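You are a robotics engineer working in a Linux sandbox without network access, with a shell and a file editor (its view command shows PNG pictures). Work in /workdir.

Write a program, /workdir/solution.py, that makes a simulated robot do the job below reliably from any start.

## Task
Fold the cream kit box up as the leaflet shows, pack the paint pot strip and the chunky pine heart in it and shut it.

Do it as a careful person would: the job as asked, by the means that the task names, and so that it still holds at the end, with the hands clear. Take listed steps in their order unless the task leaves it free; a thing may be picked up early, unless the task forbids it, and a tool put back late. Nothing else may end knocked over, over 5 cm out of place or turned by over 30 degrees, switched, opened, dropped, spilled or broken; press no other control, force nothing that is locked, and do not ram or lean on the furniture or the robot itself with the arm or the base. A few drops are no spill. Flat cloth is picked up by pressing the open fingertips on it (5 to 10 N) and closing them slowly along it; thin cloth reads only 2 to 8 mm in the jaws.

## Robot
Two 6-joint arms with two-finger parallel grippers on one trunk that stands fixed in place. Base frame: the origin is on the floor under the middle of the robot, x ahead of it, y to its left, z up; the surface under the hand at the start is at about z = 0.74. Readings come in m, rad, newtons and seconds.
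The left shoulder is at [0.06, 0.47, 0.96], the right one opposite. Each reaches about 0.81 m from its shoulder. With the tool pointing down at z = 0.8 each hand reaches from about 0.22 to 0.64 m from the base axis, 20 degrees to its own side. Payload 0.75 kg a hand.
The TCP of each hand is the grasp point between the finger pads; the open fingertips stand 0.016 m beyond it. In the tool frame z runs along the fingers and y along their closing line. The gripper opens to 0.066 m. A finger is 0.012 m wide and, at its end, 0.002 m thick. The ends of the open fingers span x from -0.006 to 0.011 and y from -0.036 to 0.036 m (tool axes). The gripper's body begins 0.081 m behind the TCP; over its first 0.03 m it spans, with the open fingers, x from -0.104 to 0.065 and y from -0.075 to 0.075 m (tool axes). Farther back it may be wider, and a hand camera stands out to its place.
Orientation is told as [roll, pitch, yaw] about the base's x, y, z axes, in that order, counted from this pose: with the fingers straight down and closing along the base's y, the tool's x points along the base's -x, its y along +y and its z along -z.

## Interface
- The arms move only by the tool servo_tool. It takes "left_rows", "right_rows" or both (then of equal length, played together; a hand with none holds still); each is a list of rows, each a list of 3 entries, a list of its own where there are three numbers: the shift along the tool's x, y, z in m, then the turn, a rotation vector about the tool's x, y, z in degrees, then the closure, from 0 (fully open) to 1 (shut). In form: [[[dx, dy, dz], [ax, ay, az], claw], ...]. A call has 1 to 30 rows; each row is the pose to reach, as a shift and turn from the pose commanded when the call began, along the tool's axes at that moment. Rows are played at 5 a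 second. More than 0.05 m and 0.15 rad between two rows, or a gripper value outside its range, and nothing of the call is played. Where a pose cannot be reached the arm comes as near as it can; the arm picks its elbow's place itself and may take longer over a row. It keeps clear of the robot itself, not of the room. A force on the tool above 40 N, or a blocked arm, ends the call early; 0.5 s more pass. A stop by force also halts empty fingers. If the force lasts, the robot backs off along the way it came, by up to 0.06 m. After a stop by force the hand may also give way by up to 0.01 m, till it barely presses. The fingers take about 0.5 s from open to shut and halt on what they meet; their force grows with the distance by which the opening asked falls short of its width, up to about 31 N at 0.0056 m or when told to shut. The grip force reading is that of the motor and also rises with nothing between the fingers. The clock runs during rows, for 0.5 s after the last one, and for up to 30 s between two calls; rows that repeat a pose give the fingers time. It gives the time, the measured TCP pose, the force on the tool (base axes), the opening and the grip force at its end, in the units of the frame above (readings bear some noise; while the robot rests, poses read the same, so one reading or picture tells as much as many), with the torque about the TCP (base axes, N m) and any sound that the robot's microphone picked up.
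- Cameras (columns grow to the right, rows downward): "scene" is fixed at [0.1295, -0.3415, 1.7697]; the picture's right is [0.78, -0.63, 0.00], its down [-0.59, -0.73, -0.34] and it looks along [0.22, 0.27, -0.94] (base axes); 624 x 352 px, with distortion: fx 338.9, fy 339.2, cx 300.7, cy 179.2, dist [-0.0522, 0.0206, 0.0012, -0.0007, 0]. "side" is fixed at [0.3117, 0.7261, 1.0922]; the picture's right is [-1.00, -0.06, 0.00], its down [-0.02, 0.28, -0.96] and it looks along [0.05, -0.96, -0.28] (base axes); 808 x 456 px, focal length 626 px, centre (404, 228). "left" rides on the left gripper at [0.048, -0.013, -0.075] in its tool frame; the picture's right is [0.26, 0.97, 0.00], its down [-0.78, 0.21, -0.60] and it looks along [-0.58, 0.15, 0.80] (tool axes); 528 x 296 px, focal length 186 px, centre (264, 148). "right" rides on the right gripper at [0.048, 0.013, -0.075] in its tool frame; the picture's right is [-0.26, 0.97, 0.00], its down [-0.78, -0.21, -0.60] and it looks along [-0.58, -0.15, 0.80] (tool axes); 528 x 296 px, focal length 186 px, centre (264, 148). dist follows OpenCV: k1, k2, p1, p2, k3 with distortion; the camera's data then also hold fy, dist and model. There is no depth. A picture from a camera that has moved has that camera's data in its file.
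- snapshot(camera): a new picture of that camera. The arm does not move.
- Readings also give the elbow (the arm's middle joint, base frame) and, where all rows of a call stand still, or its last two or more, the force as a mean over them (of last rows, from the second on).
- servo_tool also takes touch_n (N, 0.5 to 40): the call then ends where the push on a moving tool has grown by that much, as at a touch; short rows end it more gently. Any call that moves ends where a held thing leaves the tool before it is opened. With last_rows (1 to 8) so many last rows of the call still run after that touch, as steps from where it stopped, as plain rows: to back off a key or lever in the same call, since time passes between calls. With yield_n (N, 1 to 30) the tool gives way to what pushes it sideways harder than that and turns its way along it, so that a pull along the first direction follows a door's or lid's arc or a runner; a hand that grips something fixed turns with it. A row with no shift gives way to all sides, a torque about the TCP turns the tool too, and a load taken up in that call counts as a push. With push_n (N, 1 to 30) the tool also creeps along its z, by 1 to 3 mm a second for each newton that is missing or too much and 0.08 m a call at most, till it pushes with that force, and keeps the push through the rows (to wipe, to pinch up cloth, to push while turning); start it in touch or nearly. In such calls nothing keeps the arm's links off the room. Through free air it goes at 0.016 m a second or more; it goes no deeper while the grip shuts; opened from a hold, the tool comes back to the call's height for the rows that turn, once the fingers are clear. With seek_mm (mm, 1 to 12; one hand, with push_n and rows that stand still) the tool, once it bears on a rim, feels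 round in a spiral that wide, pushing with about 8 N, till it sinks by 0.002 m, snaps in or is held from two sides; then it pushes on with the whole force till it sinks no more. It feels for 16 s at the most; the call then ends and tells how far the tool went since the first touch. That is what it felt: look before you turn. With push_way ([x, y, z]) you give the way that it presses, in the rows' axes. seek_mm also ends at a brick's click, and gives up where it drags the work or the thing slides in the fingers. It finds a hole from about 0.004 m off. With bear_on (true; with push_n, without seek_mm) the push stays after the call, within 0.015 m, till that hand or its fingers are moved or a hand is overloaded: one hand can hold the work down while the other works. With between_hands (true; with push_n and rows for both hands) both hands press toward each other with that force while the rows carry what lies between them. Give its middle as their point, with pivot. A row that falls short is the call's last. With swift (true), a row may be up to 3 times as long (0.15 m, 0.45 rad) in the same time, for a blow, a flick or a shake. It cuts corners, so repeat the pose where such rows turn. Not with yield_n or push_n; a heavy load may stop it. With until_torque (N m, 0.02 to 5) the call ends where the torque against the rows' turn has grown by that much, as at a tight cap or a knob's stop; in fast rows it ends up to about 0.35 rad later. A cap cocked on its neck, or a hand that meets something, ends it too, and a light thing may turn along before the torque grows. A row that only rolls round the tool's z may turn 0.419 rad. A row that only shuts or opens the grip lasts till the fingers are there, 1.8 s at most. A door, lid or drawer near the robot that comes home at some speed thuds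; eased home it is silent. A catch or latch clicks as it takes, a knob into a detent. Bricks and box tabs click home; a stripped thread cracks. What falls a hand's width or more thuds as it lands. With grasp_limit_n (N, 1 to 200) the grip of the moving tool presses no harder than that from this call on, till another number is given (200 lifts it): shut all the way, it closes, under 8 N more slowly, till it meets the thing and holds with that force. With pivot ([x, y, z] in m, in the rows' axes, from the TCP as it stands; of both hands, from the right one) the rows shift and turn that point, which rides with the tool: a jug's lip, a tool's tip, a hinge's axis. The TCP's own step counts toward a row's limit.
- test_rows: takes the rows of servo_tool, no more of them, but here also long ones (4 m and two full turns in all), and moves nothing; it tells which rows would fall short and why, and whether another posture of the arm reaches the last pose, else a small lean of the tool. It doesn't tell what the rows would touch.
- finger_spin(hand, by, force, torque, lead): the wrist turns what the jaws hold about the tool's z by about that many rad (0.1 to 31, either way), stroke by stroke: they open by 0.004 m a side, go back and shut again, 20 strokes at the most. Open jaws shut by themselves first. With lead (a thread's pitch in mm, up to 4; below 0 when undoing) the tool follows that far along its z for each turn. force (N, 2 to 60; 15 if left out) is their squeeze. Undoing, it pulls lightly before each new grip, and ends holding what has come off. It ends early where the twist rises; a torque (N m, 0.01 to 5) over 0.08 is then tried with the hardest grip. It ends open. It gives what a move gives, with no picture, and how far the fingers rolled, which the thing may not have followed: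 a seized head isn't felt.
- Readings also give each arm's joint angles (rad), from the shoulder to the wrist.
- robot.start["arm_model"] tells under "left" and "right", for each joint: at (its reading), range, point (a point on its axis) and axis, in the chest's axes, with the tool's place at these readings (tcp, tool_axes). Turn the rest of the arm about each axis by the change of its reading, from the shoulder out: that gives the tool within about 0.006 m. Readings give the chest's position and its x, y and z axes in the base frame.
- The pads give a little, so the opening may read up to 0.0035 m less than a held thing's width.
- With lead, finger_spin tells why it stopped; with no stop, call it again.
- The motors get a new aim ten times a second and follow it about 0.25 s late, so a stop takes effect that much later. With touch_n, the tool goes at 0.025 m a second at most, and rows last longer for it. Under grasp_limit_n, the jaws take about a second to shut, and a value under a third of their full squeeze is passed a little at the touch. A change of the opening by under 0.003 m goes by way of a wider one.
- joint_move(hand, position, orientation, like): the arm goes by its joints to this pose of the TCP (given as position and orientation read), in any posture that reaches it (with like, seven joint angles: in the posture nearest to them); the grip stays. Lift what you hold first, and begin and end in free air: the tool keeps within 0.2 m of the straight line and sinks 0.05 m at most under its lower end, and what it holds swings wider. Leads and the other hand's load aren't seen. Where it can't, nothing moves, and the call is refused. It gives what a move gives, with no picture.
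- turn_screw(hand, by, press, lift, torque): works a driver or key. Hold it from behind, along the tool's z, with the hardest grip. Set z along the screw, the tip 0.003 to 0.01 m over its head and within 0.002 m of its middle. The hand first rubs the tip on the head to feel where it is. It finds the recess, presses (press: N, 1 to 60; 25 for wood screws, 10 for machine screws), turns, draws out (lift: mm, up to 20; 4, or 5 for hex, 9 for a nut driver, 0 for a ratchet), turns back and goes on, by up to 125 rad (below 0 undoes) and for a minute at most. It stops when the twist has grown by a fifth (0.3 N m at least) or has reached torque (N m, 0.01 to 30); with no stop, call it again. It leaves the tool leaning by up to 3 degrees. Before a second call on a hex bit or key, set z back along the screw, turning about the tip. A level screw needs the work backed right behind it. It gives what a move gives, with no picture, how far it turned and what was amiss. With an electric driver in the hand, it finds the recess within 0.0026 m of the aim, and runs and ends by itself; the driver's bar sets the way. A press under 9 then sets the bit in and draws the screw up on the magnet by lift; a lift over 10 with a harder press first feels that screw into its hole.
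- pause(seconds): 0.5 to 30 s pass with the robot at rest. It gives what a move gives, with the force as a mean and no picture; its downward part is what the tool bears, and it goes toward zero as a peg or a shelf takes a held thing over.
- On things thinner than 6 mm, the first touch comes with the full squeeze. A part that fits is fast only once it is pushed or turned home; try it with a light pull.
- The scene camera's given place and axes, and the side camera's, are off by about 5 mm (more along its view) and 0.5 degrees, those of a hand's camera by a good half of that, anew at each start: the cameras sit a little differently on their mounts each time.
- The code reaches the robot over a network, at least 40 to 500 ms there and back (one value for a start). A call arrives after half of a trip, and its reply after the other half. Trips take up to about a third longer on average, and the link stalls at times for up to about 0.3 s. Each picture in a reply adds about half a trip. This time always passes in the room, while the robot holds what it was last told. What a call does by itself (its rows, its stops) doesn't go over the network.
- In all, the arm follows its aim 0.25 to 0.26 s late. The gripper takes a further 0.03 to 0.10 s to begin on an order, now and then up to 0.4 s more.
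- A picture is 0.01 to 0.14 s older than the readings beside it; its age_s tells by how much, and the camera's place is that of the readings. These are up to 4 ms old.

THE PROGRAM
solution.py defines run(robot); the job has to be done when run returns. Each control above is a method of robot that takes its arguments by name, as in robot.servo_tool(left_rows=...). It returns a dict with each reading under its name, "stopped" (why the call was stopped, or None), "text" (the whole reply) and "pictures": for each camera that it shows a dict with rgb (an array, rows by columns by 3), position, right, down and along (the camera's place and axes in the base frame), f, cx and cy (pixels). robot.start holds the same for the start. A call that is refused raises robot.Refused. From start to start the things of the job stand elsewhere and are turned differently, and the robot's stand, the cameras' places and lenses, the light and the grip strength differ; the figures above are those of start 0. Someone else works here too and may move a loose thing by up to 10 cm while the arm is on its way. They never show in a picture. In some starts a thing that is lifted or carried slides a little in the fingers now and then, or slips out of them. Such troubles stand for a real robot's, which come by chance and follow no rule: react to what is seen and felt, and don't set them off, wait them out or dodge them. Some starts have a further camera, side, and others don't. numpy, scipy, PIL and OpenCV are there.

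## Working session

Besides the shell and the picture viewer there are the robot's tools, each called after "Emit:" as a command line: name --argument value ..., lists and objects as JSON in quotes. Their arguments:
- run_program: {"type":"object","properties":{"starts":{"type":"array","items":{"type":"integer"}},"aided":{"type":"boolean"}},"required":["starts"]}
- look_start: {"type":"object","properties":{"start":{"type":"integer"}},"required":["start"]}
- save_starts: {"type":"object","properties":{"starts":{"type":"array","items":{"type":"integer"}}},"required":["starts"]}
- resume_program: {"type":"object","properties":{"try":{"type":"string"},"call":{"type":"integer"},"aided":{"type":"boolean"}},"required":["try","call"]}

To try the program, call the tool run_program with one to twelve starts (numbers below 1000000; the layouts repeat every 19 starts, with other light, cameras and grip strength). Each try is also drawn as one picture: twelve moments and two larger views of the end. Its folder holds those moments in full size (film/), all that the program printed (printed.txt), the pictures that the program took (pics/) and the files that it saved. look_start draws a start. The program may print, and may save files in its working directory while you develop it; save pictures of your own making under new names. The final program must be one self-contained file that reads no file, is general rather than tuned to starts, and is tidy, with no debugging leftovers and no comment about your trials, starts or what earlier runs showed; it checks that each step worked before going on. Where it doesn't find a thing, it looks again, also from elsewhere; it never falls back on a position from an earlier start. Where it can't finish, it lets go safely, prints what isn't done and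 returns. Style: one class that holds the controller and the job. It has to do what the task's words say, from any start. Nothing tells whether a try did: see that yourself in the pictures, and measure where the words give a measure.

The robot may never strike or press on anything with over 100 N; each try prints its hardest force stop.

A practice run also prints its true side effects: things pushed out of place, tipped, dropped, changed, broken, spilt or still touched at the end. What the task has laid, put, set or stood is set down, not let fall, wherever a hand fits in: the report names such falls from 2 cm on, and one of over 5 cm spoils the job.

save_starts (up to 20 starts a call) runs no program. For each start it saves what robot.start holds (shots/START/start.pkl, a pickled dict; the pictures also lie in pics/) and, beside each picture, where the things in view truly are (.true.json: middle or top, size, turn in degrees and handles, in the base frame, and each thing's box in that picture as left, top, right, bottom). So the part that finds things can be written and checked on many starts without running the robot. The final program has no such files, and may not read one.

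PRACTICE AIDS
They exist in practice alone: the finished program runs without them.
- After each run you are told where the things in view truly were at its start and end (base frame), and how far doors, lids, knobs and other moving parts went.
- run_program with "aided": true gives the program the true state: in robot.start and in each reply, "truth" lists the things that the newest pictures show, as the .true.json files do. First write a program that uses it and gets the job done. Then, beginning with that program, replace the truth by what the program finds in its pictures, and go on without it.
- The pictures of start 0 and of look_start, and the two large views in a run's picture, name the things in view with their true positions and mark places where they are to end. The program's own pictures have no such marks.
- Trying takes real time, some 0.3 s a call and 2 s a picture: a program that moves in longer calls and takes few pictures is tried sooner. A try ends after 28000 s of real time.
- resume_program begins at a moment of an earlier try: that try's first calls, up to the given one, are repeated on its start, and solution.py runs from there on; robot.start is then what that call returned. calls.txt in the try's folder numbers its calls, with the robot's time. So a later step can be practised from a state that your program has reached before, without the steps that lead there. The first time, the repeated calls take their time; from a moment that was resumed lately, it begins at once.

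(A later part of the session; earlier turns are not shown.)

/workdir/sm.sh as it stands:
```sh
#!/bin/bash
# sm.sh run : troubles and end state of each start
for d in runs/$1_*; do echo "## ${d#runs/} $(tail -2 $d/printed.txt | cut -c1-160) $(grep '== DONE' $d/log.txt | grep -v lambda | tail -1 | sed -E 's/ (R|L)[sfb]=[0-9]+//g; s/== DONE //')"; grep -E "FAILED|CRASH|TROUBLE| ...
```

Emit:
run_program --starts '[231,241,218,233,250,259,260,262]' --aided true

```text
start 231: the program ran to its end; ended at 1278 s after 700 calls; force stops 0; side effects: none; picture: runs/105_start231/film.png
truly, at the start (base frame, m): cream kit box middle [0.311, -0.225, 0.741], turned 156.0 degrees; paint pot strip middle [0.315, 0.099, 0.752], turned -149.0 degrees; cream kit box inside top [0.31, -0.227, 0.742], turned 156.0 degrees; chunky pine heart middle [0.576, -0.069, 0.75], turned -84.0 degrees; cream kit box left back ear middle [0.361, -0.364, 0.741], turned to 0.0 degrees (shut 90.0, open 0.0); cream kit box left lid wing middle [0.309, -0.458, 0.741], turned to 0.0 degrees (shut 90.0, open 0.0); cream kit box inner wall middle [0.377, -0.075, 0.741], turned to -0.0 degrees (shut 90.0, open 0.0); cream kit box back wall middle [0.267, -0.323, 0.741], turned to -0.0 degrees (shut 90.0, open 0.0); cream kit box left side middle [0.404, -0.267, 0.741], turned to -0.0 degrees (shut 90.0, open 0.0); cream kit box lid middle [0.226, -0.417, 0.741], turned to 0.0 degrees (shut 90.0, open 0.0); cream kit box wall top middle [0.366, -0.101, 0.741], turned to -0.0 degrees (shut 90.0, open 0.0); cream kit box right front ear middle [0.26, -0.086, 0.741], turned to -0.0 degrees (shut 90.0, open 0.0); cream kit box front wall middle [0.354, -0.127, 0.741], turned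 to -0.0 degrees (shut 90.0, open 0.0); kit box leaflet middle [0.643, -0.439, 0.873], turned -72.0 degrees; cream kit box lid flap middle [0.186, -0.507, 0.741], turned to 0.0 degrees (shut 90.0, open 0.0); cream kit box left front ear middle [0.448, -0.169, 0.741], turned to -0.0 degrees (shut 90.0, open 0.0)
truly, at the end (base frame, m): cream kit box middle [0.344, -0.021, 0.741], turned 177.0 degrees; paint pot strip middle [0.338, -0.049, 0.754], turned 179.0 degrees; cream kit box inside top [0.344, -0.022, 0.742], turned 177.0 degrees; chunky pine heart middle [0.336, 0.003, 0.752], turned -138.0 degrees; cream kit box back wall middle [0.34, -0.102, 0.768], turned to 87.7 degrees (shut 90.0, open 0.0); cream kit box right back ear middle [0.292, -0.096, 0.768], turned to 89.5 degrees (shut 90.0, open 0.0); kit box leaflet middle [0.643, -0.439, 0.873], turned -72.0 degrees; cream kit box left back ear middle [0.388, -0.101, 0.768], turned to 89.5 degrees (shut 90.0, open 0.0); blue sock middle [0.549, 0.24, 0.744], its own corners (two of the hem, then the upper outer ends) [[0.408, 0.277, 0.745], [0.541, 0.174, 0.745], [0.701, 0.247, 0.746], [0.674, 0.297, 0.747]], the middle of its top edge [0.521, 0.245, 0.741], 100% lying open; cream kit box wall top middle [0.348, 0.057, 0.794], turned to 93.3 degrees (shut 90.0, open 0.0); cream kit box right front ear middle [0.301, 0.06, 0.768], turned to 89.6 degrees (shut 90.0, open 0.0); cream kit box front wall middle [0.348, 0.06, 0.768], turned to 89.5 degrees (shut 90.0, open 0.0); cream kit box inner wall middle [0.348, 0.054, 0.768], turned to 86.0 degrees (shut 90.0, open 0.0); cream kit box lid flap middle [0.348, 0.05, 0.768], turned to 86.1 degrees (shut 90.0, open 0.0); cream kit box left front ear middle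 [0.395, 0.055, 0.768], turned to 89.6 degrees (shut 90.0, open 0.0); cream kit box lid middle [0.344, -0.027, 0.792], turned to 93.8 degrees (shut 90.0, open 0.0)
truly, parts that move: cream kit box left back ear turns from 90 (shut) to 0 (open) degrees: 0 at the start, -28.1 to 163.7 on the way, 89.5 at the end; cream kit box left lid wing turns from 90 (shut) to 0 (open) degrees: 0 at the start, 0 to 156.6 on the way, 89.5 at the end; cream kit box inner wall turns from 90 (shut) to 0 (open) degrees: -0 at the start, -0.3 to 147.6 on the way, 86 at the end; cream kit box back wall turns from 90 (shut) to 0 (open) degrees: -0 at the start, -3.2 to 87.7 on the way, 87.7 at the end; cream kit box left side turns from 90 (shut) to 0 (open) degrees: -0 at the start, -0 to 148.5 on the way, 89.6 at the end; cream kit box lid turns from 90 (shut) to 0 (open) degrees: 0 at the start, -0.4 to 105 on the way, 93.8 at the end; cream kit box wall top turns from 90 (shut) to 0 (open) degrees: -0 at the start, -0.5 to 95.8 on the way, 93.3 at the end; cream kit box right front ear turns from 90 (shut) to 0 (open) degrees: -0 at the start, -27.8 to 162 on the way, 89.6 at the end

start 241: the program ran to its end; ended at 1219 s after 666 calls; force stops 0; side effects: none; picture: runs/105_start241/film.png
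truly, at the start (base frame, m): cream kit box middle [0.297, -0.171, 0.741], turned -164.0 degrees; paint pot strip middle [0.331, 0.137, 0.752], turned -127.0 degrees; cream kit box inside top [0.297, -0.172, 0.742], turned -164.0 degrees; chunky pine heart middle [0.49, 0.011, 0.75], turned -56.0 degrees; cream kit box left side middle [0.396, -0.143, 0.741], turned to -0.0 degrees (shut 90.0, open 0.0); cream kit box left back ear middle [0.424, -0.246, 0.741], turned to 0.0 degrees (shut 90.0, open 0.0); cream kit box back wall middle [0.326, -0.274, 0.741], turned to -0.0 degrees (shut 90.0, open 0.0); kit box leaflet middle [0.584, -0.302, 0.873], turned -88.0 degrees; cream kit box left front ear middle [0.367, -0.04, 0.741], turned to -0.0 degrees (shut 90.0, open 0.0); cream kit box front wall middle [0.268, -0.068, 0.741], turned to -0.0 degrees (shut 90.0, open 0.0); cream kit box right side middle [0.198, -0.198, 0.741], turned to -0.0 degrees (shut 90.0, open 0.0); cream kit box wall top middle [0.261, -0.039, 0.741], turned to -0.0 degrees (shut 90.0, open 0.0); cream kit box inner wall middle [0.253, -0.012, 0.741], turned to -0.0 degrees (shut 90.0, open 0.0); cream kit box left lid wing middle [0.443, -0.351, 0.741], turned to 0.0 degrees (shut 90.0, open 0.0); cream kit box right back ear middle [0.227, -0.301, 0.741], turned to 0.0 degrees (shut 90.0, open 0.0); cream kit box lid middle [0.353, -0.372, 0.741], turned to 0.0 degrees (shut 90.0, open 0.0)
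truly, at the end (base frame, m): cream kit box middle [0.347, -0.03, 0.741], turned 177.0 degrees; paint pot strip middle [0.342, -0.061, 0.754], turned 177.0 degrees; cream kit box inside top [0.347, -0.031, 0.742], turned 177.0 degrees; chunky pine heart middle [0.339, -0.006, 0.752], turned -135.0 degrees; kit box leaflet middle [0.585, -0.302, 0.873], turned -88.0 degrees; blue sock middle [0.549, 0.34, 0.744], its own corners (two of the hem, then the upper outer ends) [[0.408, 0.378, 0.745], [0.541, 0.275, 0.745], [0.701, 0.347, 0.746], [0.674, 0.398, 0.747]], the middle of its top edge [0.521, 0.345, 0.741], 100% lying open; cream kit box back wall middle [0.343, -0.112, 0.768], turned to 87.7 degrees (shut 90.0, open 0.0); cream kit box left back ear middle [0.391, -0.11, 0.768], turned to 89.5 degrees (shut 90.0, open 0.0); blue sock middle [0.549, 0.245, 0.744], its own corners (two of the hem, then the upper outer ends) [[0.408, 0.283, 0.745], [0.541, 0.18, 0.745], [0.701, 0.252, 0.746], [0.674, 0.303, 0.747]], the middle of its top edge [0.521, 0.25, 0.741], 100% lying open; cream kit box wall top middle [0.352, 0.048, 0.794], turned to 92.2 degrees (shut 90.0, open 0.0); cream kit box front wall middle [0.352, 0.051, 0.768], turned to 89.5 degrees (shut 90.0, open 0.0); cream kit box lid middle [0.347, -0.036, 0.792], turned to 93.5 degrees (shut 90.0, open 0.0); cream kit box inner wall middle [0.351, 0.045, 0.768], turned to 87.0 degrees (shut 90.0, open 0.0); cream kit box lid flap middle [0.351, 0.041, 0.769], turned to 86.3 degrees (shut 90.0, open 0.0); cream kit box left front ear middle [0.399, 0.045, 0.768], turned to 89.6 degrees (shut 90.0, open 0.0); cream kit box right lid wing middle [0.274, -0.029, 0.772], turned to 88.2 degrees (shut 90.0,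 open 0.0)
truly, parts that move: cream kit box left side turns from 90 (shut) to 0 (open) degrees: -0 at the start, -0 to 149.1 on the way, 89.6 at the end; cream kit box left back ear turns from 90 (shut) to 0 (open) degrees: 0 at the start, -25.2 to 162.6 on the way, 89.5 at the end; cream kit box back wall turns from 90 (shut) to 0 (open) degrees: -0 at the start, -5 to 88 on the way, 87.7 at the end; cream kit box left front ear turns from 90 (shut) to 0 (open) degrees: -0 at the start, -24.9 to 160.1 on the way, 89.6 at the end; cream kit box front wall turns from 90 (shut) to 0 (open) degrees: -0 at the start, -0.2 to 90.5 on the way, 89.5 at the end; cream kit box right side turns from 90 (shut) to 0 (open) degrees: -0 at the start, -0 to 151.1 on the way, 89.9 at the end; cream kit box wall top turns from 90 (shut) to 0 (open) degrees: -0 at the start, -4.1 to 95.7 on the way, 92.2 at the end; cream kit box inner wall turns from 90 (shut) to 0 (open) degrees: -0 at the start, -0.1 to 147.4 on the way, 87 at the end

start 218: the program ran to its end; ended at 1137 s after 624 calls; force stops 0; side effects: none; picture: runs/105_start218/film.png
truly, at the start (base frame, m): cream kit box middle [0.316, -0.032, 0.741], turned 169.0 degrees; paint pot strip middle [0.411, 0.262, 0.752], turned -72.0 degrees; cream kit box inside top [0.316, -0.033, 0.742], turned 169.0 degrees; chunky pine heart middle [0.313, 0.252, 0.75], turned 165.0 degrees; cream kit box inner wall middle [0.347, 0.13, 0.741], turned to 0.0 degrees (shut 90.0, open 0.0); cream kit box back wall middle [0.296, -0.137, 0.741], turned to -0.0 degrees (shut 90.0, open 0.0); cream kit box right side middle [0.215, -0.013, 0.741], turned to -0.0 degrees (shut 90.0, open 0.0); blue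 sock middle [0.549, 0.345, 0.744], its own corners (two of the hem, then the upper outer ends) [[0.408, 0.383, 0.745], [0.541, 0.28, 0.745], [0.701, 0.352, 0.746], [0.674, 0.403, 0.747]], the middle of its top edge [0.521, 0.35, 0.741], 100% lying open; cream kit box right back ear middle [0.196, -0.118, 0.741], turned to 0.0 degrees (shut 90.0, open 0.0); cream kit box wall top middle [0.341, 0.102, 0.741], turned to -0.0 degrees (shut 90.0, open 0.0); cream kit box left side middle [0.417, -0.051, 0.741], turned to -0.0 degrees (shut 90.0, open 0.0); cream kit box front wall middle [0.336, 0.073, 0.741], turned to -0.0 degrees (shut 90.0, open 0.0); cream kit box left back ear middle [0.397, -0.156, 0.741], turned to 0.0 degrees (shut 90.0, open 0.0); blue sock middle [0.549, 0.44, 0.744], its own corners (two of the hem, then the upper outer ends) [[0.408, 0.478, 0.745], [0.541, 0.375, 0.745], [0.701, 0.447, 0.746], [0.674, 0.498, 0.747]], the middle of its top edge [0.52, 0.445, 0.741], 100% lying open; cream kit box lid middle [0.277, -0.238, 0.741], turned to 0.0 degrees (shut 90.0, open 0.0); cream kit box left front ear middle [0.437, 0.054, 0.741], turned to -0.0 degrees (shut 90.0, open 0.0)
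truly, at the end (base frame, m): cream kit box middle [0.351, -0.021, 0.741], turned 178.0 degrees; cream kit box inside top [0.351, -0.022, 0.742], turned 178.0 degrees; blue sock middle [0.549, 0.44, 0.744], its own corners (two of the hem, then the upper outer ends) [[0.408, 0.478, 0.745], [0.541, 0.375, 0.745], [0.701, 0.447, 0.746], [0.674, 0.498, 0.747]], the middle of its top edge [0.52, 0.445, 0.741], 100% lying open; blue sock middle [0.549, 0.345, 0.744], its own corners (two of the hem, then the upper outer ends) [[0.408, 0.383, 0.745], [0.541, 0.28, 0.745], [0.701, 0.352, 0.746], [0.674, 0.403, 0.747]], the middle of its top edge [0.521, 0.35, 0.741], 100% lying open; cream kit box back wall middle [0.348, -0.103, 0.768], turned to 87.7 degrees (shut 90.0, open 0.0); cream kit box left back ear middle [0.396, -0.101, 0.768], turned to 89.5 degrees (shut 90.0, open 0.0); tea towel middle [0.557, -0.6, 0.761], its own corners [[0.671, -0.511, 0.754], [0.668, -0.597, 0.75], [0.461, -0.692, 0.741], [0.588, -0.559, 0.786]], 21% lying open; cream kit box wall top middle [0.354, 0.057, 0.794], turned to 92.9 degrees (shut 90.0, open 0.0); cream kit box front wall middle [0.354, 0.06, 0.768], turned to 89.5 degrees (shut 90.0, open 0.0); kit box leaflet middle [0.659, -0.244, 0.873], turned -84.0 degrees; cream kit box inner wall middle [0.354, 0.054, 0.768], turned to 86.3 degrees (shut 90.0, open 0.0); cream kit box lid flap middle [0.354, 0.05, 0.769], turned to 86.3 degrees (shut 90.0, open 0.0); cream kit box lid middle [0.351, -0.027, 0.792], turned to 93.5 degrees (shut 90.0, open 0.0); cream kit box left front ear middle [0.401, 0.055, 0.768], turned to 89.6 degrees (shut 90.0, open 0.0); cream kit box right side middle [0.274, -0.018, 0.768], turned to 89.6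 degrees (shut 90.0, open 0.0)
truly, parts that move: cream kit box inner wall turns from 90 (shut) to 0 (open) degrees: 0 at the start, -0.1 to 134.4 on the way, 86.3 at the end; cream kit box back wall turns from 90 (shut) to 0 (open) degrees: -0 at the start, -5.5 to 87.7 on the way, 87.7 at the end; cream kit box right side turns from 90 (shut) to 0 (open) degrees: -0 at the start, -0 to 150.1 on the way, 89.6 at the end; cream kit box right back ear turns from 90 (shut) to 0 (open) degrees: 0 at the start, -36 to 162.3 on the way, 89.5 at the end; cream kit box wall top turns from 90 (shut) to 0 (open) degrees: -0 at the start, -0.3 to 95.4 on the way, 92.9 at the end; cream kit box left side turns from 90 (shut) to 0 (open) degrees: -0 at the start, -0 to 148.5 on the way, 89.6 at the end; cream kit box front wall turns from 90 (shut) to 0 (open) degrees: -0 at the start, -1.9 to 90.5 on the way, 89.5 at the end; cream kit box left back ear turns from 90 (shut) to 0 (open) degrees: 0 at the start, -23.3 to 162.4 on the way, 89.5 at the end

start 233: the program ran to its end; ended at 1184 s after 630 calls; force stops 0; side effects: none; picture: runs/105_start233/film.png
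truly, at the start (base frame, m): cream kit box middle [0.429, -0.069, 0.741], turned 171.0 degrees; paint pot strip middle [0.433, 0.204, 0.752], turned -4.0 degrees; cream kit box inside top [0.428, -0.07, 0.742], turned 171.0 degrees; chunky pine heart middle [0.299, 0.145, 0.75], turned -172.0 degrees; cream kit box inner wall middle [0.454, 0.094, 0.741], turned to -0.0 degrees (shut 90.0, open 0.0); cream kit box right front ear middle [0.344, 0.053, 0.741], turned to -0.0 degrees (shut 90.0, open 0.0); cream kit box wall top middle [0.45, 0.066, 0.741], turned to -0.0 degrees (shut 90.0, open 0.0); cream kit box right back ear middle [0.311, -0.158, 0.741], turned to 0.0 degrees (shut 90.0, open 0.0); cream kit box right side middle [0.327, -0.053, 0.741], turned to -0.0 degrees (shut 90.0, open 0.0); cream kit box front wall middle [0.445, 0.037, 0.741], turned to -0.0 degrees (shut 90.0, open 0.0); cream kit box back wall middle [0.412, -0.175, 0.741], turned to -0.0 degrees (shut 90.0, open 0.0); cream kit box right lid wing middle [0.304, -0.265, 0.741], turned to 0.0 degrees (shut 90.0, open 0.0); cream kit box lid middle [0.396, -0.276, 0.741], turned to 0.0 degrees (shut 90.0, open 0.0); cream kit box left front ear middle [0.546, 0.021, 0.741], turned to -0.0 degrees (shut 90.0, open 0.0); blue sock middle [0.649, 0.295, 0.744], its own corners (two of the hem, then the upper outer ends) [[0.508, 0.332, 0.745], [0.641, 0.229, 0.745], [0.801, 0.302, 0.746], [0.774, 0.352, 0.747]], the middle of its top edge [0.621, 0.3, 0.741], 100% lying open; cream kit box left back ear middle [0.513, -0.19, 0.741], turned to 0.0 degrees (shut 90.0, open 0.0)
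truly, at the end (base frame, m): cream kit box middle [0.348, -0.021, 0.741], turned 180.0 degrees; paint pot strip middle [0.347, -0.05, 0.754], turned -1.0 degrees; cream kit box inside top [0.348, -0.023, 0.742], turned 180.0 degrees; chunky pine heart middle [0.339, 0.004, 0.752], turned -133.0 degrees; cream kit box back wall middle [0.347, -0.103, 0.768], turned to 87.8 degrees (shut 90.0, open 0.0); cream kit box right back ear middle [0.3, -0.099, 0.767], turned to 89.5 degrees (shut 90.0, open 0.0); cream kit box left back ear middle [0.395, -0.1, 0.768], turned to 89.5 degrees (shut 90.0, open 0.0); cream kit box wall top middle [0.348, 0.057, 0.794], turned to 93.5 degrees (shut 90.0, open 0.0); cream kit box front wall middle [0.348, 0.059, 0.768], turned to 89.5 degrees (shut 90.0, open 0.0); cream kit box right front ear middle [0.301, 0.057, 0.767], turned to 89.6 degrees (shut 90.0, open 0.0); cream kit box inner wall middle [0.348, 0.053, 0.767], turned to 85.7 degrees (shut 90.0, open 0.0); cream kit box lid flap middle [0.348, 0.049, 0.767], turned to 85.6 degrees (shut 90.0, open 0.0); cream kit box left front ear middle [0.395, 0.056, 0.768], turned to 89.6 degrees (shut 90.0, open 0.0); cream kit box lid middle [0.348, -0.028, 0.791], turned to 94.2 degrees (shut 90.0, open 0.0); blue sock middle [0.649, 0.39, 0.744], its own corners (two of the hem, then the upper outer ends) [[0.508, 0.427, 0.745], [0.641, 0.324, 0.745], [0.801, 0.397, 0.746], [0.774, 0.447, 0.747]], the middle of its top edge [0.621, 0.395, 0.741], 100% lying open; cream kit box right lid wing middle [0.275, -0.025, 0.771], turned to 90.1 degrees (shut 90.0, open 0.0)
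truly, parts that move: cream kit box inner wall turns from 90 (shut) to 0 (open) degrees: -0 at the start, -0.1 to 132.2 on the way, 85.7 at the end; cream kit box right front ear turns from 90 (shut) to 0 (open) degrees: -0 at the start, -46.9 to 162.6 on the way, 89.6 at the end; cream kit box wall top turns from 90 (shut) to 0 (open) degrees: -0 at the start, -0.5 to 95.8 on the way, 93.5 at the end; cream kit box right back ear turns from 90 (shut) to 0 (open) degrees: 0 at the start, -46.8 to 161.5 on the way, 89.5 at the end; cream kit box right side turns from 90 (shut) to 0 (open) degrees: -0 at the start, -0 to 152.8 on the way, 90.4 at the end; cream kit box front wall turns from 90 (shut) to 0 (open) degrees: -0 at the start, -0.2 to 90.5 on the way, 89.5 at the end; cream kit box back wall turns from 90 (shut) to 0 (open) degrees: -0 at the start, -4.4 to 87.8 on the way, 87.8 at the end; cream kit box right lid wing turns from 90 (shut) to 0 (open) degrees: 0 at the start, -0.8 to 155.5 on the way, 90.1 at the end

start 250: the program ran to its end; ended at 2100 s after 1117 calls; force stops 0; side effects: none; picture: runs/105_start250/film.png
truly, at the start (base frame, m): cream kit box middle [0.311, -0.225, 0.741], turned 156.0 degrees; paint pot strip middle [0.315, 0.099, 0.752], turned -149.0 degrees; cream kit box inside top [0.31, -0.227, 0.742], turned 156.0 degrees; chunky pine heart middle [0.576, -0.069, 0.75], turned -84.0 degrees; cream kit box left back ear middle [0.361, -0.364, 0.741], turned to 0.0 degrees (shut 90.0, open 0.0); cream kit box back wall middle [0.267, -0.323, 0.741], turned to -0.0 degrees (shut 90.0, open 0.0); cream kit box left side middle [0.404, -0.267, 0.741], turned to -0.0 degrees (shut 90.0, open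 0.0); cream kit box left lid wing middle [0.309, -0.458, 0.741], turned to 0.0 degrees (shut 90.0, open 0.0); cream kit box lid middle [0.226, -0.417, 0.741], turned to 0.0 degrees (shut 90.0, open 0.0); cream kit box right back ear middle [0.174, -0.281, 0.741], turned to 0.0 degrees (shut 90.0, open 0.0); cream kit box left front ear middle [0.448, -0.169, 0.741], turned to -0.0 degrees (shut 90.0, open 0.0); cream kit box right side middle [0.217, -0.184, 0.741], turned to -0.0 degrees (shut 90.0, open 0.0); cream kit box right front ear middle [0.26, -0.086, 0.741], turned to -0.0 degrees (shut 90.0, open 0.0); cream kit box front wall middle [0.354, -0.127, 0.741], turned to -0.0 degrees (shut 90.0, open 0.0); cream kit box inner wall middle [0.377, -0.075, 0.741], turned to -0.0 degrees (shut 90.0, open 0.0); cream kit box wall top middle [0.366, -0.101, 0.741], turned to -0.0 degrees (shut 90.0, open 0.0)
truly, at the end (base frame, m): cream kit box middle [0.345, -0.017, 0.741], turned 178.0 degrees; paint pot strip middle [0.336, -0.046, 0.754], turned 178.0 degrees; cream kit box inside top [0.345, -0.018, 0.742], turned 178.0 degrees; chunky pine heart middle [0.335, 0.003, 0.752], turned -136.0 degrees; cream kit box back wall middle [0.342, -0.099, 0.768], turned to 87.7 degrees (shut 90.0, open 0.0); kit box leaflet middle [0.644, -0.44, 0.873], turned -73.0 degrees; cream kit box left back ear middle [0.39, -0.096, 0.768], turned to 89.5 degrees (shut 90.0, open 0.0); blue sock middle [0.549, 0.24, 0.744], its own corners (two of the hem, then the upper outer ends) [[0.408, 0.277, 0.745], [0.541, 0.174, 0.745], [0.701, 0.247, 0.746], [0.674, 0.297, 0.747]], the middle of its top edge [0.521, 0.245, 0.741], 100% lying open; cream kit box wall top middle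 [0.347, 0.061, 0.794], turned to 93.0 degrees (shut 90.0, open 0.0); cream kit box front wall middle [0.348, 0.064, 0.768], turned to 89.5 degrees (shut 90.0, open 0.0); cream kit box inner wall middle [0.347, 0.058, 0.768], turned to 86.2 degrees (shut 90.0, open 0.0); cream kit box lid flap middle [0.347, 0.054, 0.768], turned to 86.2 degrees (shut 90.0, open 0.0); cream kit box left front ear middle [0.395, 0.059, 0.768], turned to 89.6 degrees (shut 90.0, open 0.0); cream kit box lid middle [0.345, -0.023, 0.792], turned to 93.6 degrees (shut 90.0, open 0.0); blue sock middle [0.549, 0.145, 0.743], its own corners (two of the hem, then the upper outer ends) [[0.408, 0.183, 0.745], [0.541, 0.079, 0.745], [0.701, 0.152, 0.745], [0.674, 0.202, 0.747]], the middle of its top edge [0.521, 0.15, 0.741], 100% lying open; cream kit box right lid wing middle [0.273, -0.018, 0.771], turned to 90.6 degrees (shut 90.0, open 0.0)
truly, parts that move: cream kit box left back ear turns from 90 (shut) to 0 (open) degrees: 0 at the start, -30.7 to 164.5 on the way, 89.5 at the end; cream kit box back wall turns from 90 (shut) to 0 (open) degrees: -0 at the start, -2.2 to 87.8 on the way, 87.7 at the end; cream kit box left side turns from 90 (shut) to 0 (open) degrees: -0 at the start, -0 to 149.3 on the way, 89.6 at the end; cream kit box left lid wing turns from 90 (shut) to 0 (open) degrees: 0 at the start, 0 to 158.8 on the way, 91.7 at the end; cream kit box lid turns from 90 (shut) to 0 (open) degrees: 0 at the start, -0.4 to 104.9 on the way, 93.6 at the end; cream kit box right back ear turns from 90 (shut) to 0 (open) degrees: 0 at the start, -27.7 to 162.5 on the way, 89.5 at the end; cream kit box left front ear turns from 90 (shut) to 0 (open) degrees: -0 at the start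, -30.8 to 160.8 on the way, 89.6 at the end; cream kit box right side turns from 90 (shut) to 0 (open) degrees: -0 at the start, -0 to 148.3 on the way, 89.6 at the end

start 259: the program ran to its end; ended at 1403 s after 695 calls; force stops 1, the hardest at 40 N; side effects: none; picture: runs/105_start259/film.png
truly, at the start (base frame, m): cream kit box middle [0.353, -0.227, 0.741], turned 156.0 degrees; paint pot strip middle [0.442, 0.055, 0.752], turned -139.0 degrees; cream kit box inside top [0.352, -0.228, 0.742], turned 156.0 degrees; chunky pine heart middle [0.336, 0.029, 0.75], turned -120.0 degrees; kit box leaflet middle [0.626, -0.232, 0.873], turned -102.0 degrees; cream kit box left side middle [0.446, -0.269, 0.741], turned to -0.0 degrees (shut 90.0, open 0.0); cream kit box left back ear middle [0.402, -0.366, 0.741], turned to 0.0 degrees (shut 90.0, open 0.0); cream kit box left front ear middle [0.49, -0.172, 0.741], turned to -0.0 degrees (shut 90.0, open 0.0); cream kit box back wall middle [0.309, -0.324, 0.741], turned to -0.0 degrees (shut 90.0, open 0.0); cream kit box front wall middle [0.397, -0.129, 0.741], turned to -0.0 degrees (shut 90.0, open 0.0); cream kit box right front ear middle [0.304, -0.087, 0.741], turned to -0.0 degrees (shut 90.0, open 0.0); cream kit box wall top middle [0.409, -0.103, 0.741], turned to -0.0 degrees (shut 90.0, open 0.0); cream kit box right side middle [0.259, -0.185, 0.741], turned to -0.0 degrees (shut 90.0, open 0.0); cream kit box left lid wing middle [0.35, -0.459, 0.741], turned to 0.0 degrees (shut 90.0, open 0.0); cream kit box inner wall middle [0.421, -0.077, 0.741], turned to -0.0 degrees (shut 90.0, open 0.0); cream kit box right back ear middle [0.216, -0.282, 0.741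], turned to 0.0 degrees (shut 90.0, open 0.0)
truly, at the end (base frame, m): cream kit box middle [0.35, -0.02, 0.741], turned -179.0 degrees; paint pot strip middle [0.345, -0.05, 0.754], turned 3.0 degrees; cream kit box inside top [0.35, -0.021, 0.742], turned -179.0 degrees; chunky pine heart middle [0.341, 0.005, 0.752], turned -133.0 degrees; cream kit box right back ear middle [0.304, -0.098, 0.768], turned to 89.5 degrees (shut 90.0, open 0.0); cream kit box back wall middle [0.351, -0.101, 0.768], turned to 87.7 degrees (shut 90.0, open 0.0); blue sock middle [0.549, 0.29, 0.744], its own corners (two of the hem, then the upper outer ends) [[0.408, 0.327, 0.745], [0.541, 0.224, 0.745], [0.701, 0.297, 0.746], [0.674, 0.347, 0.747]], the middle of its top edge [0.521, 0.295, 0.741], 100% lying open; cream kit box left back ear middle [0.399, -0.097, 0.768], turned to 89.5 degrees (shut 90.0, open 0.0); kit box leaflet middle [0.626, -0.232, 0.873], turned -102.0 degrees; cream kit box wall top middle [0.349, 0.058, 0.794], turned to 92.2 degrees (shut 90.0, open 0.0); cream kit box right front ear middle [0.302, 0.058, 0.768], turned to 89.6 degrees (shut 90.0, open 0.0); cream kit box front wall middle [0.349, 0.061, 0.768], turned to 89.5 degrees (shut 90.0, open 0.0); blue sock middle [0.549, 0.195, 0.743], its own corners (two of the hem, then the upper outer ends) [[0.408, 0.232, 0.745], [0.541, 0.129, 0.745], [0.701, 0.202, 0.746], [0.674, 0.252, 0.747]], the middle of its top edge [0.521, 0.2, 0.741], 100% lying open; cream kit box inner wall middle [0.349, 0.055, 0.768], turned to 87.0 degrees (shut 90.0, open 0.0); cream kit box lid flap middle [0.349, 0.051, 0.768], turned to 86.0 degrees (shut 90.0, open 0.0); cream kit box lid middle [0.35, -0.026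, 0.792], turned to 93.9 degrees (shut 90.0, open 0.0)
truly, parts that move: cream kit box left side turns from 90 (shut) to 0 (open) degrees: -0 at the start, -0 to 149.5 on the way, 89.6 at the end; cream kit box left back ear turns from 90 (shut) to 0 (open) degrees: 0 at the start, -33.4 to 161.9 on the way, 89.5 at the end; cream kit box left front ear turns from 90 (shut) to 0 (open) degrees: -0 at the start, -33.5 to 160.7 on the way, 89.6 at the end; cream kit box back wall turns from 90 (shut) to 0 (open) degrees: -0 at the start, -4.7 to 87.7 on the way, 87.7 at the end; cream kit box front wall turns from 90 (shut) to 0 (open) degrees: -0 at the start, -1.1 to 90.5 on the way, 89.5 at the end; cream kit box right front ear turns from 90 (shut) to 0 (open) degrees: -0 at the start, -37.5 to 163 on the way, 89.6 at the end; cream kit box wall top turns from 90 (shut) to 0 (open) degrees: -0 at the start, -0.6 to 94.9 on the way, 92.2 at the end; cream kit box right side turns from 90 (shut) to 0 (open) degrees: -0 at the start, -0 to 150.5 on the way, 89.6 at the end

start 260: the program ran to its end; ended at 1285 s after 634 calls; force stops 0; side effects: none; picture: runs/105_start260/film.png
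truly, at the start (base frame, m): cream kit box middle [0.297, -0.171, 0.741], turned -164.0 degrees; paint pot strip middle [0.331, 0.137, 0.752], turned -127.0 degrees; cream kit box inside top [0.297, -0.172, 0.742], turned -164.0 degrees; chunky pine heart middle [0.49, 0.011, 0.75], turned -56.0 degrees; cream kit box left front ear middle [0.367, -0.04, 0.741], turned to -0.0 degrees (shut 90.0, open 0.0); cream kit box inner wall middle [0.253, -0.012, 0.741], turned to -0.0 degrees (shut 90.0, open 0.0); blue sock middle [0.549, 0.245, 0.744], its own corners (two of the hem, then the upper outer ends) [[0.408, 0.283, 0.745], [0.541, 0.18, 0.745], [0.701, 0.252, 0.746], [0.674, 0.303, 0.747]], the middle of its top edge [0.521, 0.25, 0.741], 100% lying open; cream kit box wall top middle [0.261, -0.039, 0.741], turned to -0.0 degrees (shut 90.0, open 0.0); cream kit box front wall middle [0.268, -0.068, 0.741], turned to -0.0 degrees (shut 90.0, open 0.0); cream kit box left side middle [0.396, -0.143, 0.741], turned to -0.0 degrees (shut 90.0, open 0.0); cream kit box back wall middle [0.326, -0.274, 0.741], turned to -0.0 degrees (shut 90.0, open 0.0); cream kit box right side middle [0.198, -0.198, 0.741], turned to -0.0 degrees (shut 90.0, open 0.0); blue sock middle [0.549, 0.34, 0.744], its own corners (two of the hem, then the upper outer ends) [[0.408, 0.378, 0.745], [0.541, 0.275, 0.745], [0.701, 0.347, 0.746], [0.674, 0.398, 0.747]], the middle of its top edge [0.521, 0.345, 0.741], 100% lying open; cream kit box left back ear middle [0.424, -0.246, 0.741], turned to 0.0 degrees (shut 90.0, open 0.0); cream kit box right front ear middle [0.17, -0.095, 0.741], turned to -0.0 degrees (shut 90.0, open 0.0); cream kit box right back ear middle [0.227, -0.301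, 0.741], turned to 0.0 degrees (shut 90.0, open 0.0)
truly, at the end (base frame, m): cream kit box middle [0.346, -0.031, 0.741], turned 177.0 degrees; paint pot strip middle [0.339, -0.06, 0.754], turned 177.0 degrees; cream kit box inside top [0.346, -0.033, 0.742], turned 177.0 degrees; chunky pine heart middle [0.338, -0.01, 0.752], turned -135.0 degrees; kit box leaflet middle [0.585, -0.302, 0.873], turned -88.0 degrees; blue sock middle [0.549, 0.34, 0.744], its own corners (two of the hem, then the upper outer ends) [[0.408, 0.378, 0.745], [0.541, 0.275, 0.745], [0.701, 0.347, 0.746], [0.674, 0.398, 0.747]], the middle of its top edge [0.521, 0.345, 0.741], 100% lying open; cream kit box back wall middle [0.342, -0.113, 0.768], turned to 87.7 degrees (shut 90.0, open 0.0); cream kit box left back ear middle [0.39, -0.112, 0.768], turned to 89.5 degrees (shut 90.0, open 0.0); blue sock middle [0.549, 0.245, 0.744], its own corners (two of the hem, then the upper outer ends) [[0.408, 0.283, 0.745], [0.541, 0.18, 0.745], [0.701, 0.252, 0.746], [0.674, 0.303, 0.747]], the middle of its top edge [0.521, 0.25, 0.741], 100% lying open; cream kit box wall top middle [0.349, 0.046, 0.794], turned to 92.5 degrees (shut 90.0, open 0.0); cream kit box front wall middle [0.349, 0.049, 0.768], turned to 89.5 degrees (shut 90.0, open 0.0); cream kit box lid middle [0.345, -0.038, 0.793], turned to 93.2 degrees (shut 90.0, open 0.0); cream kit box inner wall middle [0.349, 0.043, 0.768], turned to 86.8 degrees (shut 90.0, open 0.0); cream kit box lid flap middle [0.349, 0.039, 0.769], turned to 86.7 degrees (shut 90.0, open 0.0); cream kit box left front ear middle [0.396, 0.044, 0.768], turned to 89.6 degrees (shut 90.0, open 0.0); cream kit box right side middle [0.27, -0.028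, 0.768], turned to 90.2 degrees (shut 90.0, open 0.0)
truly, parts that move: cream kit box left front ear turns from 90 (shut) to 0 (open) degrees: -0 at the start, -23.8 to 160.3 on the way, 89.6 at the end; cream kit box inner wall turns from 90 (shut) to 0 (open) degrees: -0 at the start, -0.1 to 140.8 on the way, 86.8 at the end; cream kit box wall top turns from 90 (shut) to 0 (open) degrees: -0 at the start, -0.6 to 95 on the way, 92.5 at the end; cream kit box front wall turns from 90 (shut) to 0 (open) degrees: -0 at the start, -1.8 to 90.5 on the way, 89.5 at the end; cream kit box left side turns from 90 (shut) to 0 (open) degrees: -0 at the start, -0 to 148.7 on the way, 89.6 at the end; cream kit box back wall turns from 90 (shut) to 0 (open) degrees: -0 at the start, -6.5 to 87.7 on the way, 87.7 at the end; cream kit box right side turns from 90 (shut) to 0 (open) degrees: -0 at the start, -0 to 151.6 on the way, 90.2 at the end; cream kit box left back ear turns from 90 (shut) to 0 (open) degrees: 0 at the start, -24.1 to 164.5 on the way, 89.5 at the end

start 262: the program ran to its end; ended at 1154 s after 620 calls; force stops 0; side effects: none; picture: runs/105_start262/film.png
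truly, at the start (base frame, m): cream kit box middle [0.281, -0.241, 0.741], turned -171.0 degrees; paint pot strip middle [0.313, 0.148, 0.752], turned 0.0 degrees; cream kit box inside top [0.282, -0.242, 0.742], turned -171.0 degrees; chunky pine heart middle [0.329, 0.07, 0.75], turned -41.0 degrees; cream kit box inner wall middle [0.256, -0.078, 0.741], turned to -0.0 degrees (shut 90.0, open 0.0); cream kit box left front ear middle [0.366, -0.119, 0.741], turned to -0.0 degrees (shut 90.0, open 0.0); cream kit box wall top middle [0.26, -0.107, 0.741], turned to -0.0 degrees (shut 90.0, open 0.0); cream kit box left side middle [0.383, -0.225, 0.741], turned to -0.0 degrees (shut 90.0, open 0.0); cream kit box left back ear middle [0.399, -0.33, 0.741], turned to 0.0 degrees (shut 90.0, open 0.0); cream kit box front wall middle [0.265, -0.135, 0.741], turned to -0.0 degrees (shut 90.0, open 0.0); kit box leaflet middle [0.62, -0.227, 0.873], turned -89.0 degrees; cream kit box back wall middle [0.298, -0.347, 0.741], turned to -0.0 degrees (shut 90.0, open 0.0); cream kit box left lid wing middle [0.406, -0.437, 0.741], turned to 0.0 degrees (shut 90.0, open 0.0); cream kit box lid middle [0.314, -0.448, 0.741], turned to 0.0 degrees (shut 90.0, open 0.0); cream kit box right front ear middle [0.163, -0.151, 0.741], turned to -0.0 degrees (shut 90.0, open 0.0); cream kit box right side middle [0.18, -0.257, 0.741], turned to -0.0 degrees (shut 90.0, open 0.0)
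truly, at the end (base frame, m): cream kit box middle [0.344, -0.032, 0.741], turned 177.0 degrees; paint pot strip middle [0.337, -0.061, 0.754], turned 177.0 degrees; cream kit box inside top [0.344, -0.033, 0.742], turned 177.0 degrees; chunky pine heart middle [0.348, -0.008, 0.752], turned 43.0 degrees; blue sock middle [0.549, 0.34, 0.744], its own corners (two of the hem, then the upper outer ends) [[0.408, 0.377, 0.745], [0.541, 0.274, 0.745], [0.701, 0.347, 0.746], [0.674, 0.397, 0.747]], the middle of its top edge [0.521, 0.345, 0.741], 100% lying open; cream kit box back wall middle [0.34, -0.113, 0.768], turned to 87.7 degrees (shut 90.0, open 0.0); cream kit box right back ear middle [0.293, -0.107, 0.767], turned to 89.5 degrees (shut 90.0, open 0.0); cream kit box left back ear middle [0.387, -0.112, 0.768], turned to 89.5 degrees (shut 90.0, open 0.0); blue sock middle [0.549, 0.245, 0.744], its own corners (two of the hem, then the upper outer ends) [[0.408, 0.282, 0.745], [0.541, 0.179, 0.745], [0.701, 0.252, 0.746], [0.674, 0.302, 0.747]], the middle of its top edge [0.521, 0.25, 0.741], 100% lying open; kit box leaflet middle [0.62, -0.227, 0.873], turned -89.0 degrees; cream kit box wall top middle [0.348, 0.046, 0.794], turned to 93.2 degrees (shut 90.0, open 0.0); cream kit box right front ear middle [0.302, 0.048, 0.767], turned to 89.6 degrees (shut 90.0, open 0.0); cream kit box front wall middle [0.348, 0.049, 0.768], turned to 89.5 degrees (shut 90.0, open 0.0); cream kit box lid middle [0.344, -0.038, 0.792], turned to 93.2 degrees (shut 90.0, open 0.0); cream kit box inner wall middle [0.348, 0.043, 0.768], turned to 86.0 degrees (shut 90.0, open 0.0); cream kit box lid flap middle [0.348, 0.039, 0.769], turned to 86.6 degrees (shut 90.0,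 open 0.0)
truly, parts that move: cream kit box inner wall turns from 90 (shut) to 0 (open) degrees: -0 at the start, -0.1 to 138.1 on the way, 86 at the end; cream kit box left front ear turns from 90 (shut) to 0 (open) degrees: -0 at the start, -24.5 to 159.8 on the way, 89.6 at the end; cream kit box wall top turns from 90 (shut) to 0 (open) degrees: -0 at the start, -0 to 95.7 on the way, 93.2 at the end; cream kit box left side turns from 90 (shut) to 0 (open) degrees: -0 at the start, -0 to 149 on the way, 89.6 at the end; cream kit box left back ear turns from 90 (shut) to 0 (open) degrees: 0 at the start, -24.8 to 162.4 on the way, 89.5 at the end; cream kit box front wall turns from 90 (shut) to 0 (open) degrees: -0 at the start, -0.2 to 90.5 on the way, 89.5 at the end; cream kit box back wall turns from 90 (shut) to 0 (open) degrees: -0 at the start, -3.9 to 87.7 on the way, 87.7 at the end; cream kit box left lid wing turns from 90 (shut) to 0 (open) degrees: 0 at the start, 0 to 155.8 on the way, 88.4 at the end
```

```bash
cd /workdir && ls && ./sm.sh 105 | cut -c1-260
```

```text
__pycache__
br.py
build.sh
core.py
dev.py
dv.py
ed.py
fl.sh
full.py
hb.pkl
hb.py
hh.py
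hs.py
job.py
last.sh
lg.sh
mont.py
mv.sh
old
pics
probe.py
rb.py
res.py
resume.txt
rm.sh
runs
see.py
shots
show.sh
sm.sh
sol.py
solution.py
src
start0
t1.py
t10.py
t10b.py
t11.py
t2.py
t3.py
t4.py
t5.py
t6.py
t7.py
t8.py
t9.py
th.py
tk.py
trk.py
v
## 105_start218  [621 1132] shut front=90 ridge=93 inner=86 back=88 lid=94 Rw=90 Lw=88 flap=86 box=351,-21,178 cpu 68
## 105_start231  [697 1274] shut front=90 ridge=93 inner=86 back=88 lid=94 Rw=89 Lw=90 flap=86 box=344,-21,177 cpu 74
## 105_start233  [627 1178] shut front=90 ridge=94 inner=86 back=88 lid=94 Rw=90 Lw=88 flap=86 box=348,-21,180 cpu 67
## 105_start241  [663 1214] shut front=90 ridge=92 inner=87 back=88 lid=94 Rw=88 Lw=90 flap=86 box=347,-30,177 cpu 72
[468 850] FAILED the double wall doesnt close @ [fold_front:1361, roll_front:1311] Rs=91 Ls=91 Rf=96 Lf=94 Rb=90 Lb=91 front=68 ridge=2 inner=115 Lw=1 box=349,-19,178
## 105_start250  [1114 2094] shut front=90 ridge=93 inner=86 back=88 lid=94 Rw=91 Lw=92 flap=86 box=345,-17,178 cpu 122
[122 229] FAILED the pine heart is still in the way @ [park:1005]  box=311,-225,156
[202 374] FAILED the pine heart is still in the way @ [park:1005]  box=311,-225,156
[282 519] FAILED the pine heart is still in the way @ [park:1005]  box=311,-225,156
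[362 664] FAILED the pine heart is still in the way @ [park:1005]  box=311,-225,156
[442 809] FAILED the pine heart is still in the way @ [park:1005]  box=311,-225,156
## 105_start259  [692 1397] shut front=90 ridge=92 inner=87 back=88 lid=94 Rw=89 Lw=90 flap=86 box=350,-20,181 cpu 76
[479 960] TROUBLE the arm was stopped: stopped in row 7 (left hand): the force on the tool passed its limit  fold_front>bend>sweep:1194
[479 960] FAILED the arm was stopped: stopped in row 7 (left hand): the force on the tool passed  @ [sweep:1194, move:451, play:96, play:429] Ls=92 Rf=92 Lf=118 Rb=90 Lb=91 ridge=4 inner=79 box=346,-17,181
## 105_start260  [631 1279] shut front=90 ridge=92 inner=87 back=88 lid=93 Rw=89 Lw=90 flap=87 box=346,-31,177 cpu 68
## 105_start262  [617 1149] shut front=90 ridge=93 inner=86 back=88 lid=93 Rw=90 Lw=88 flap=87 box=344,-32,177 cpu 68
```

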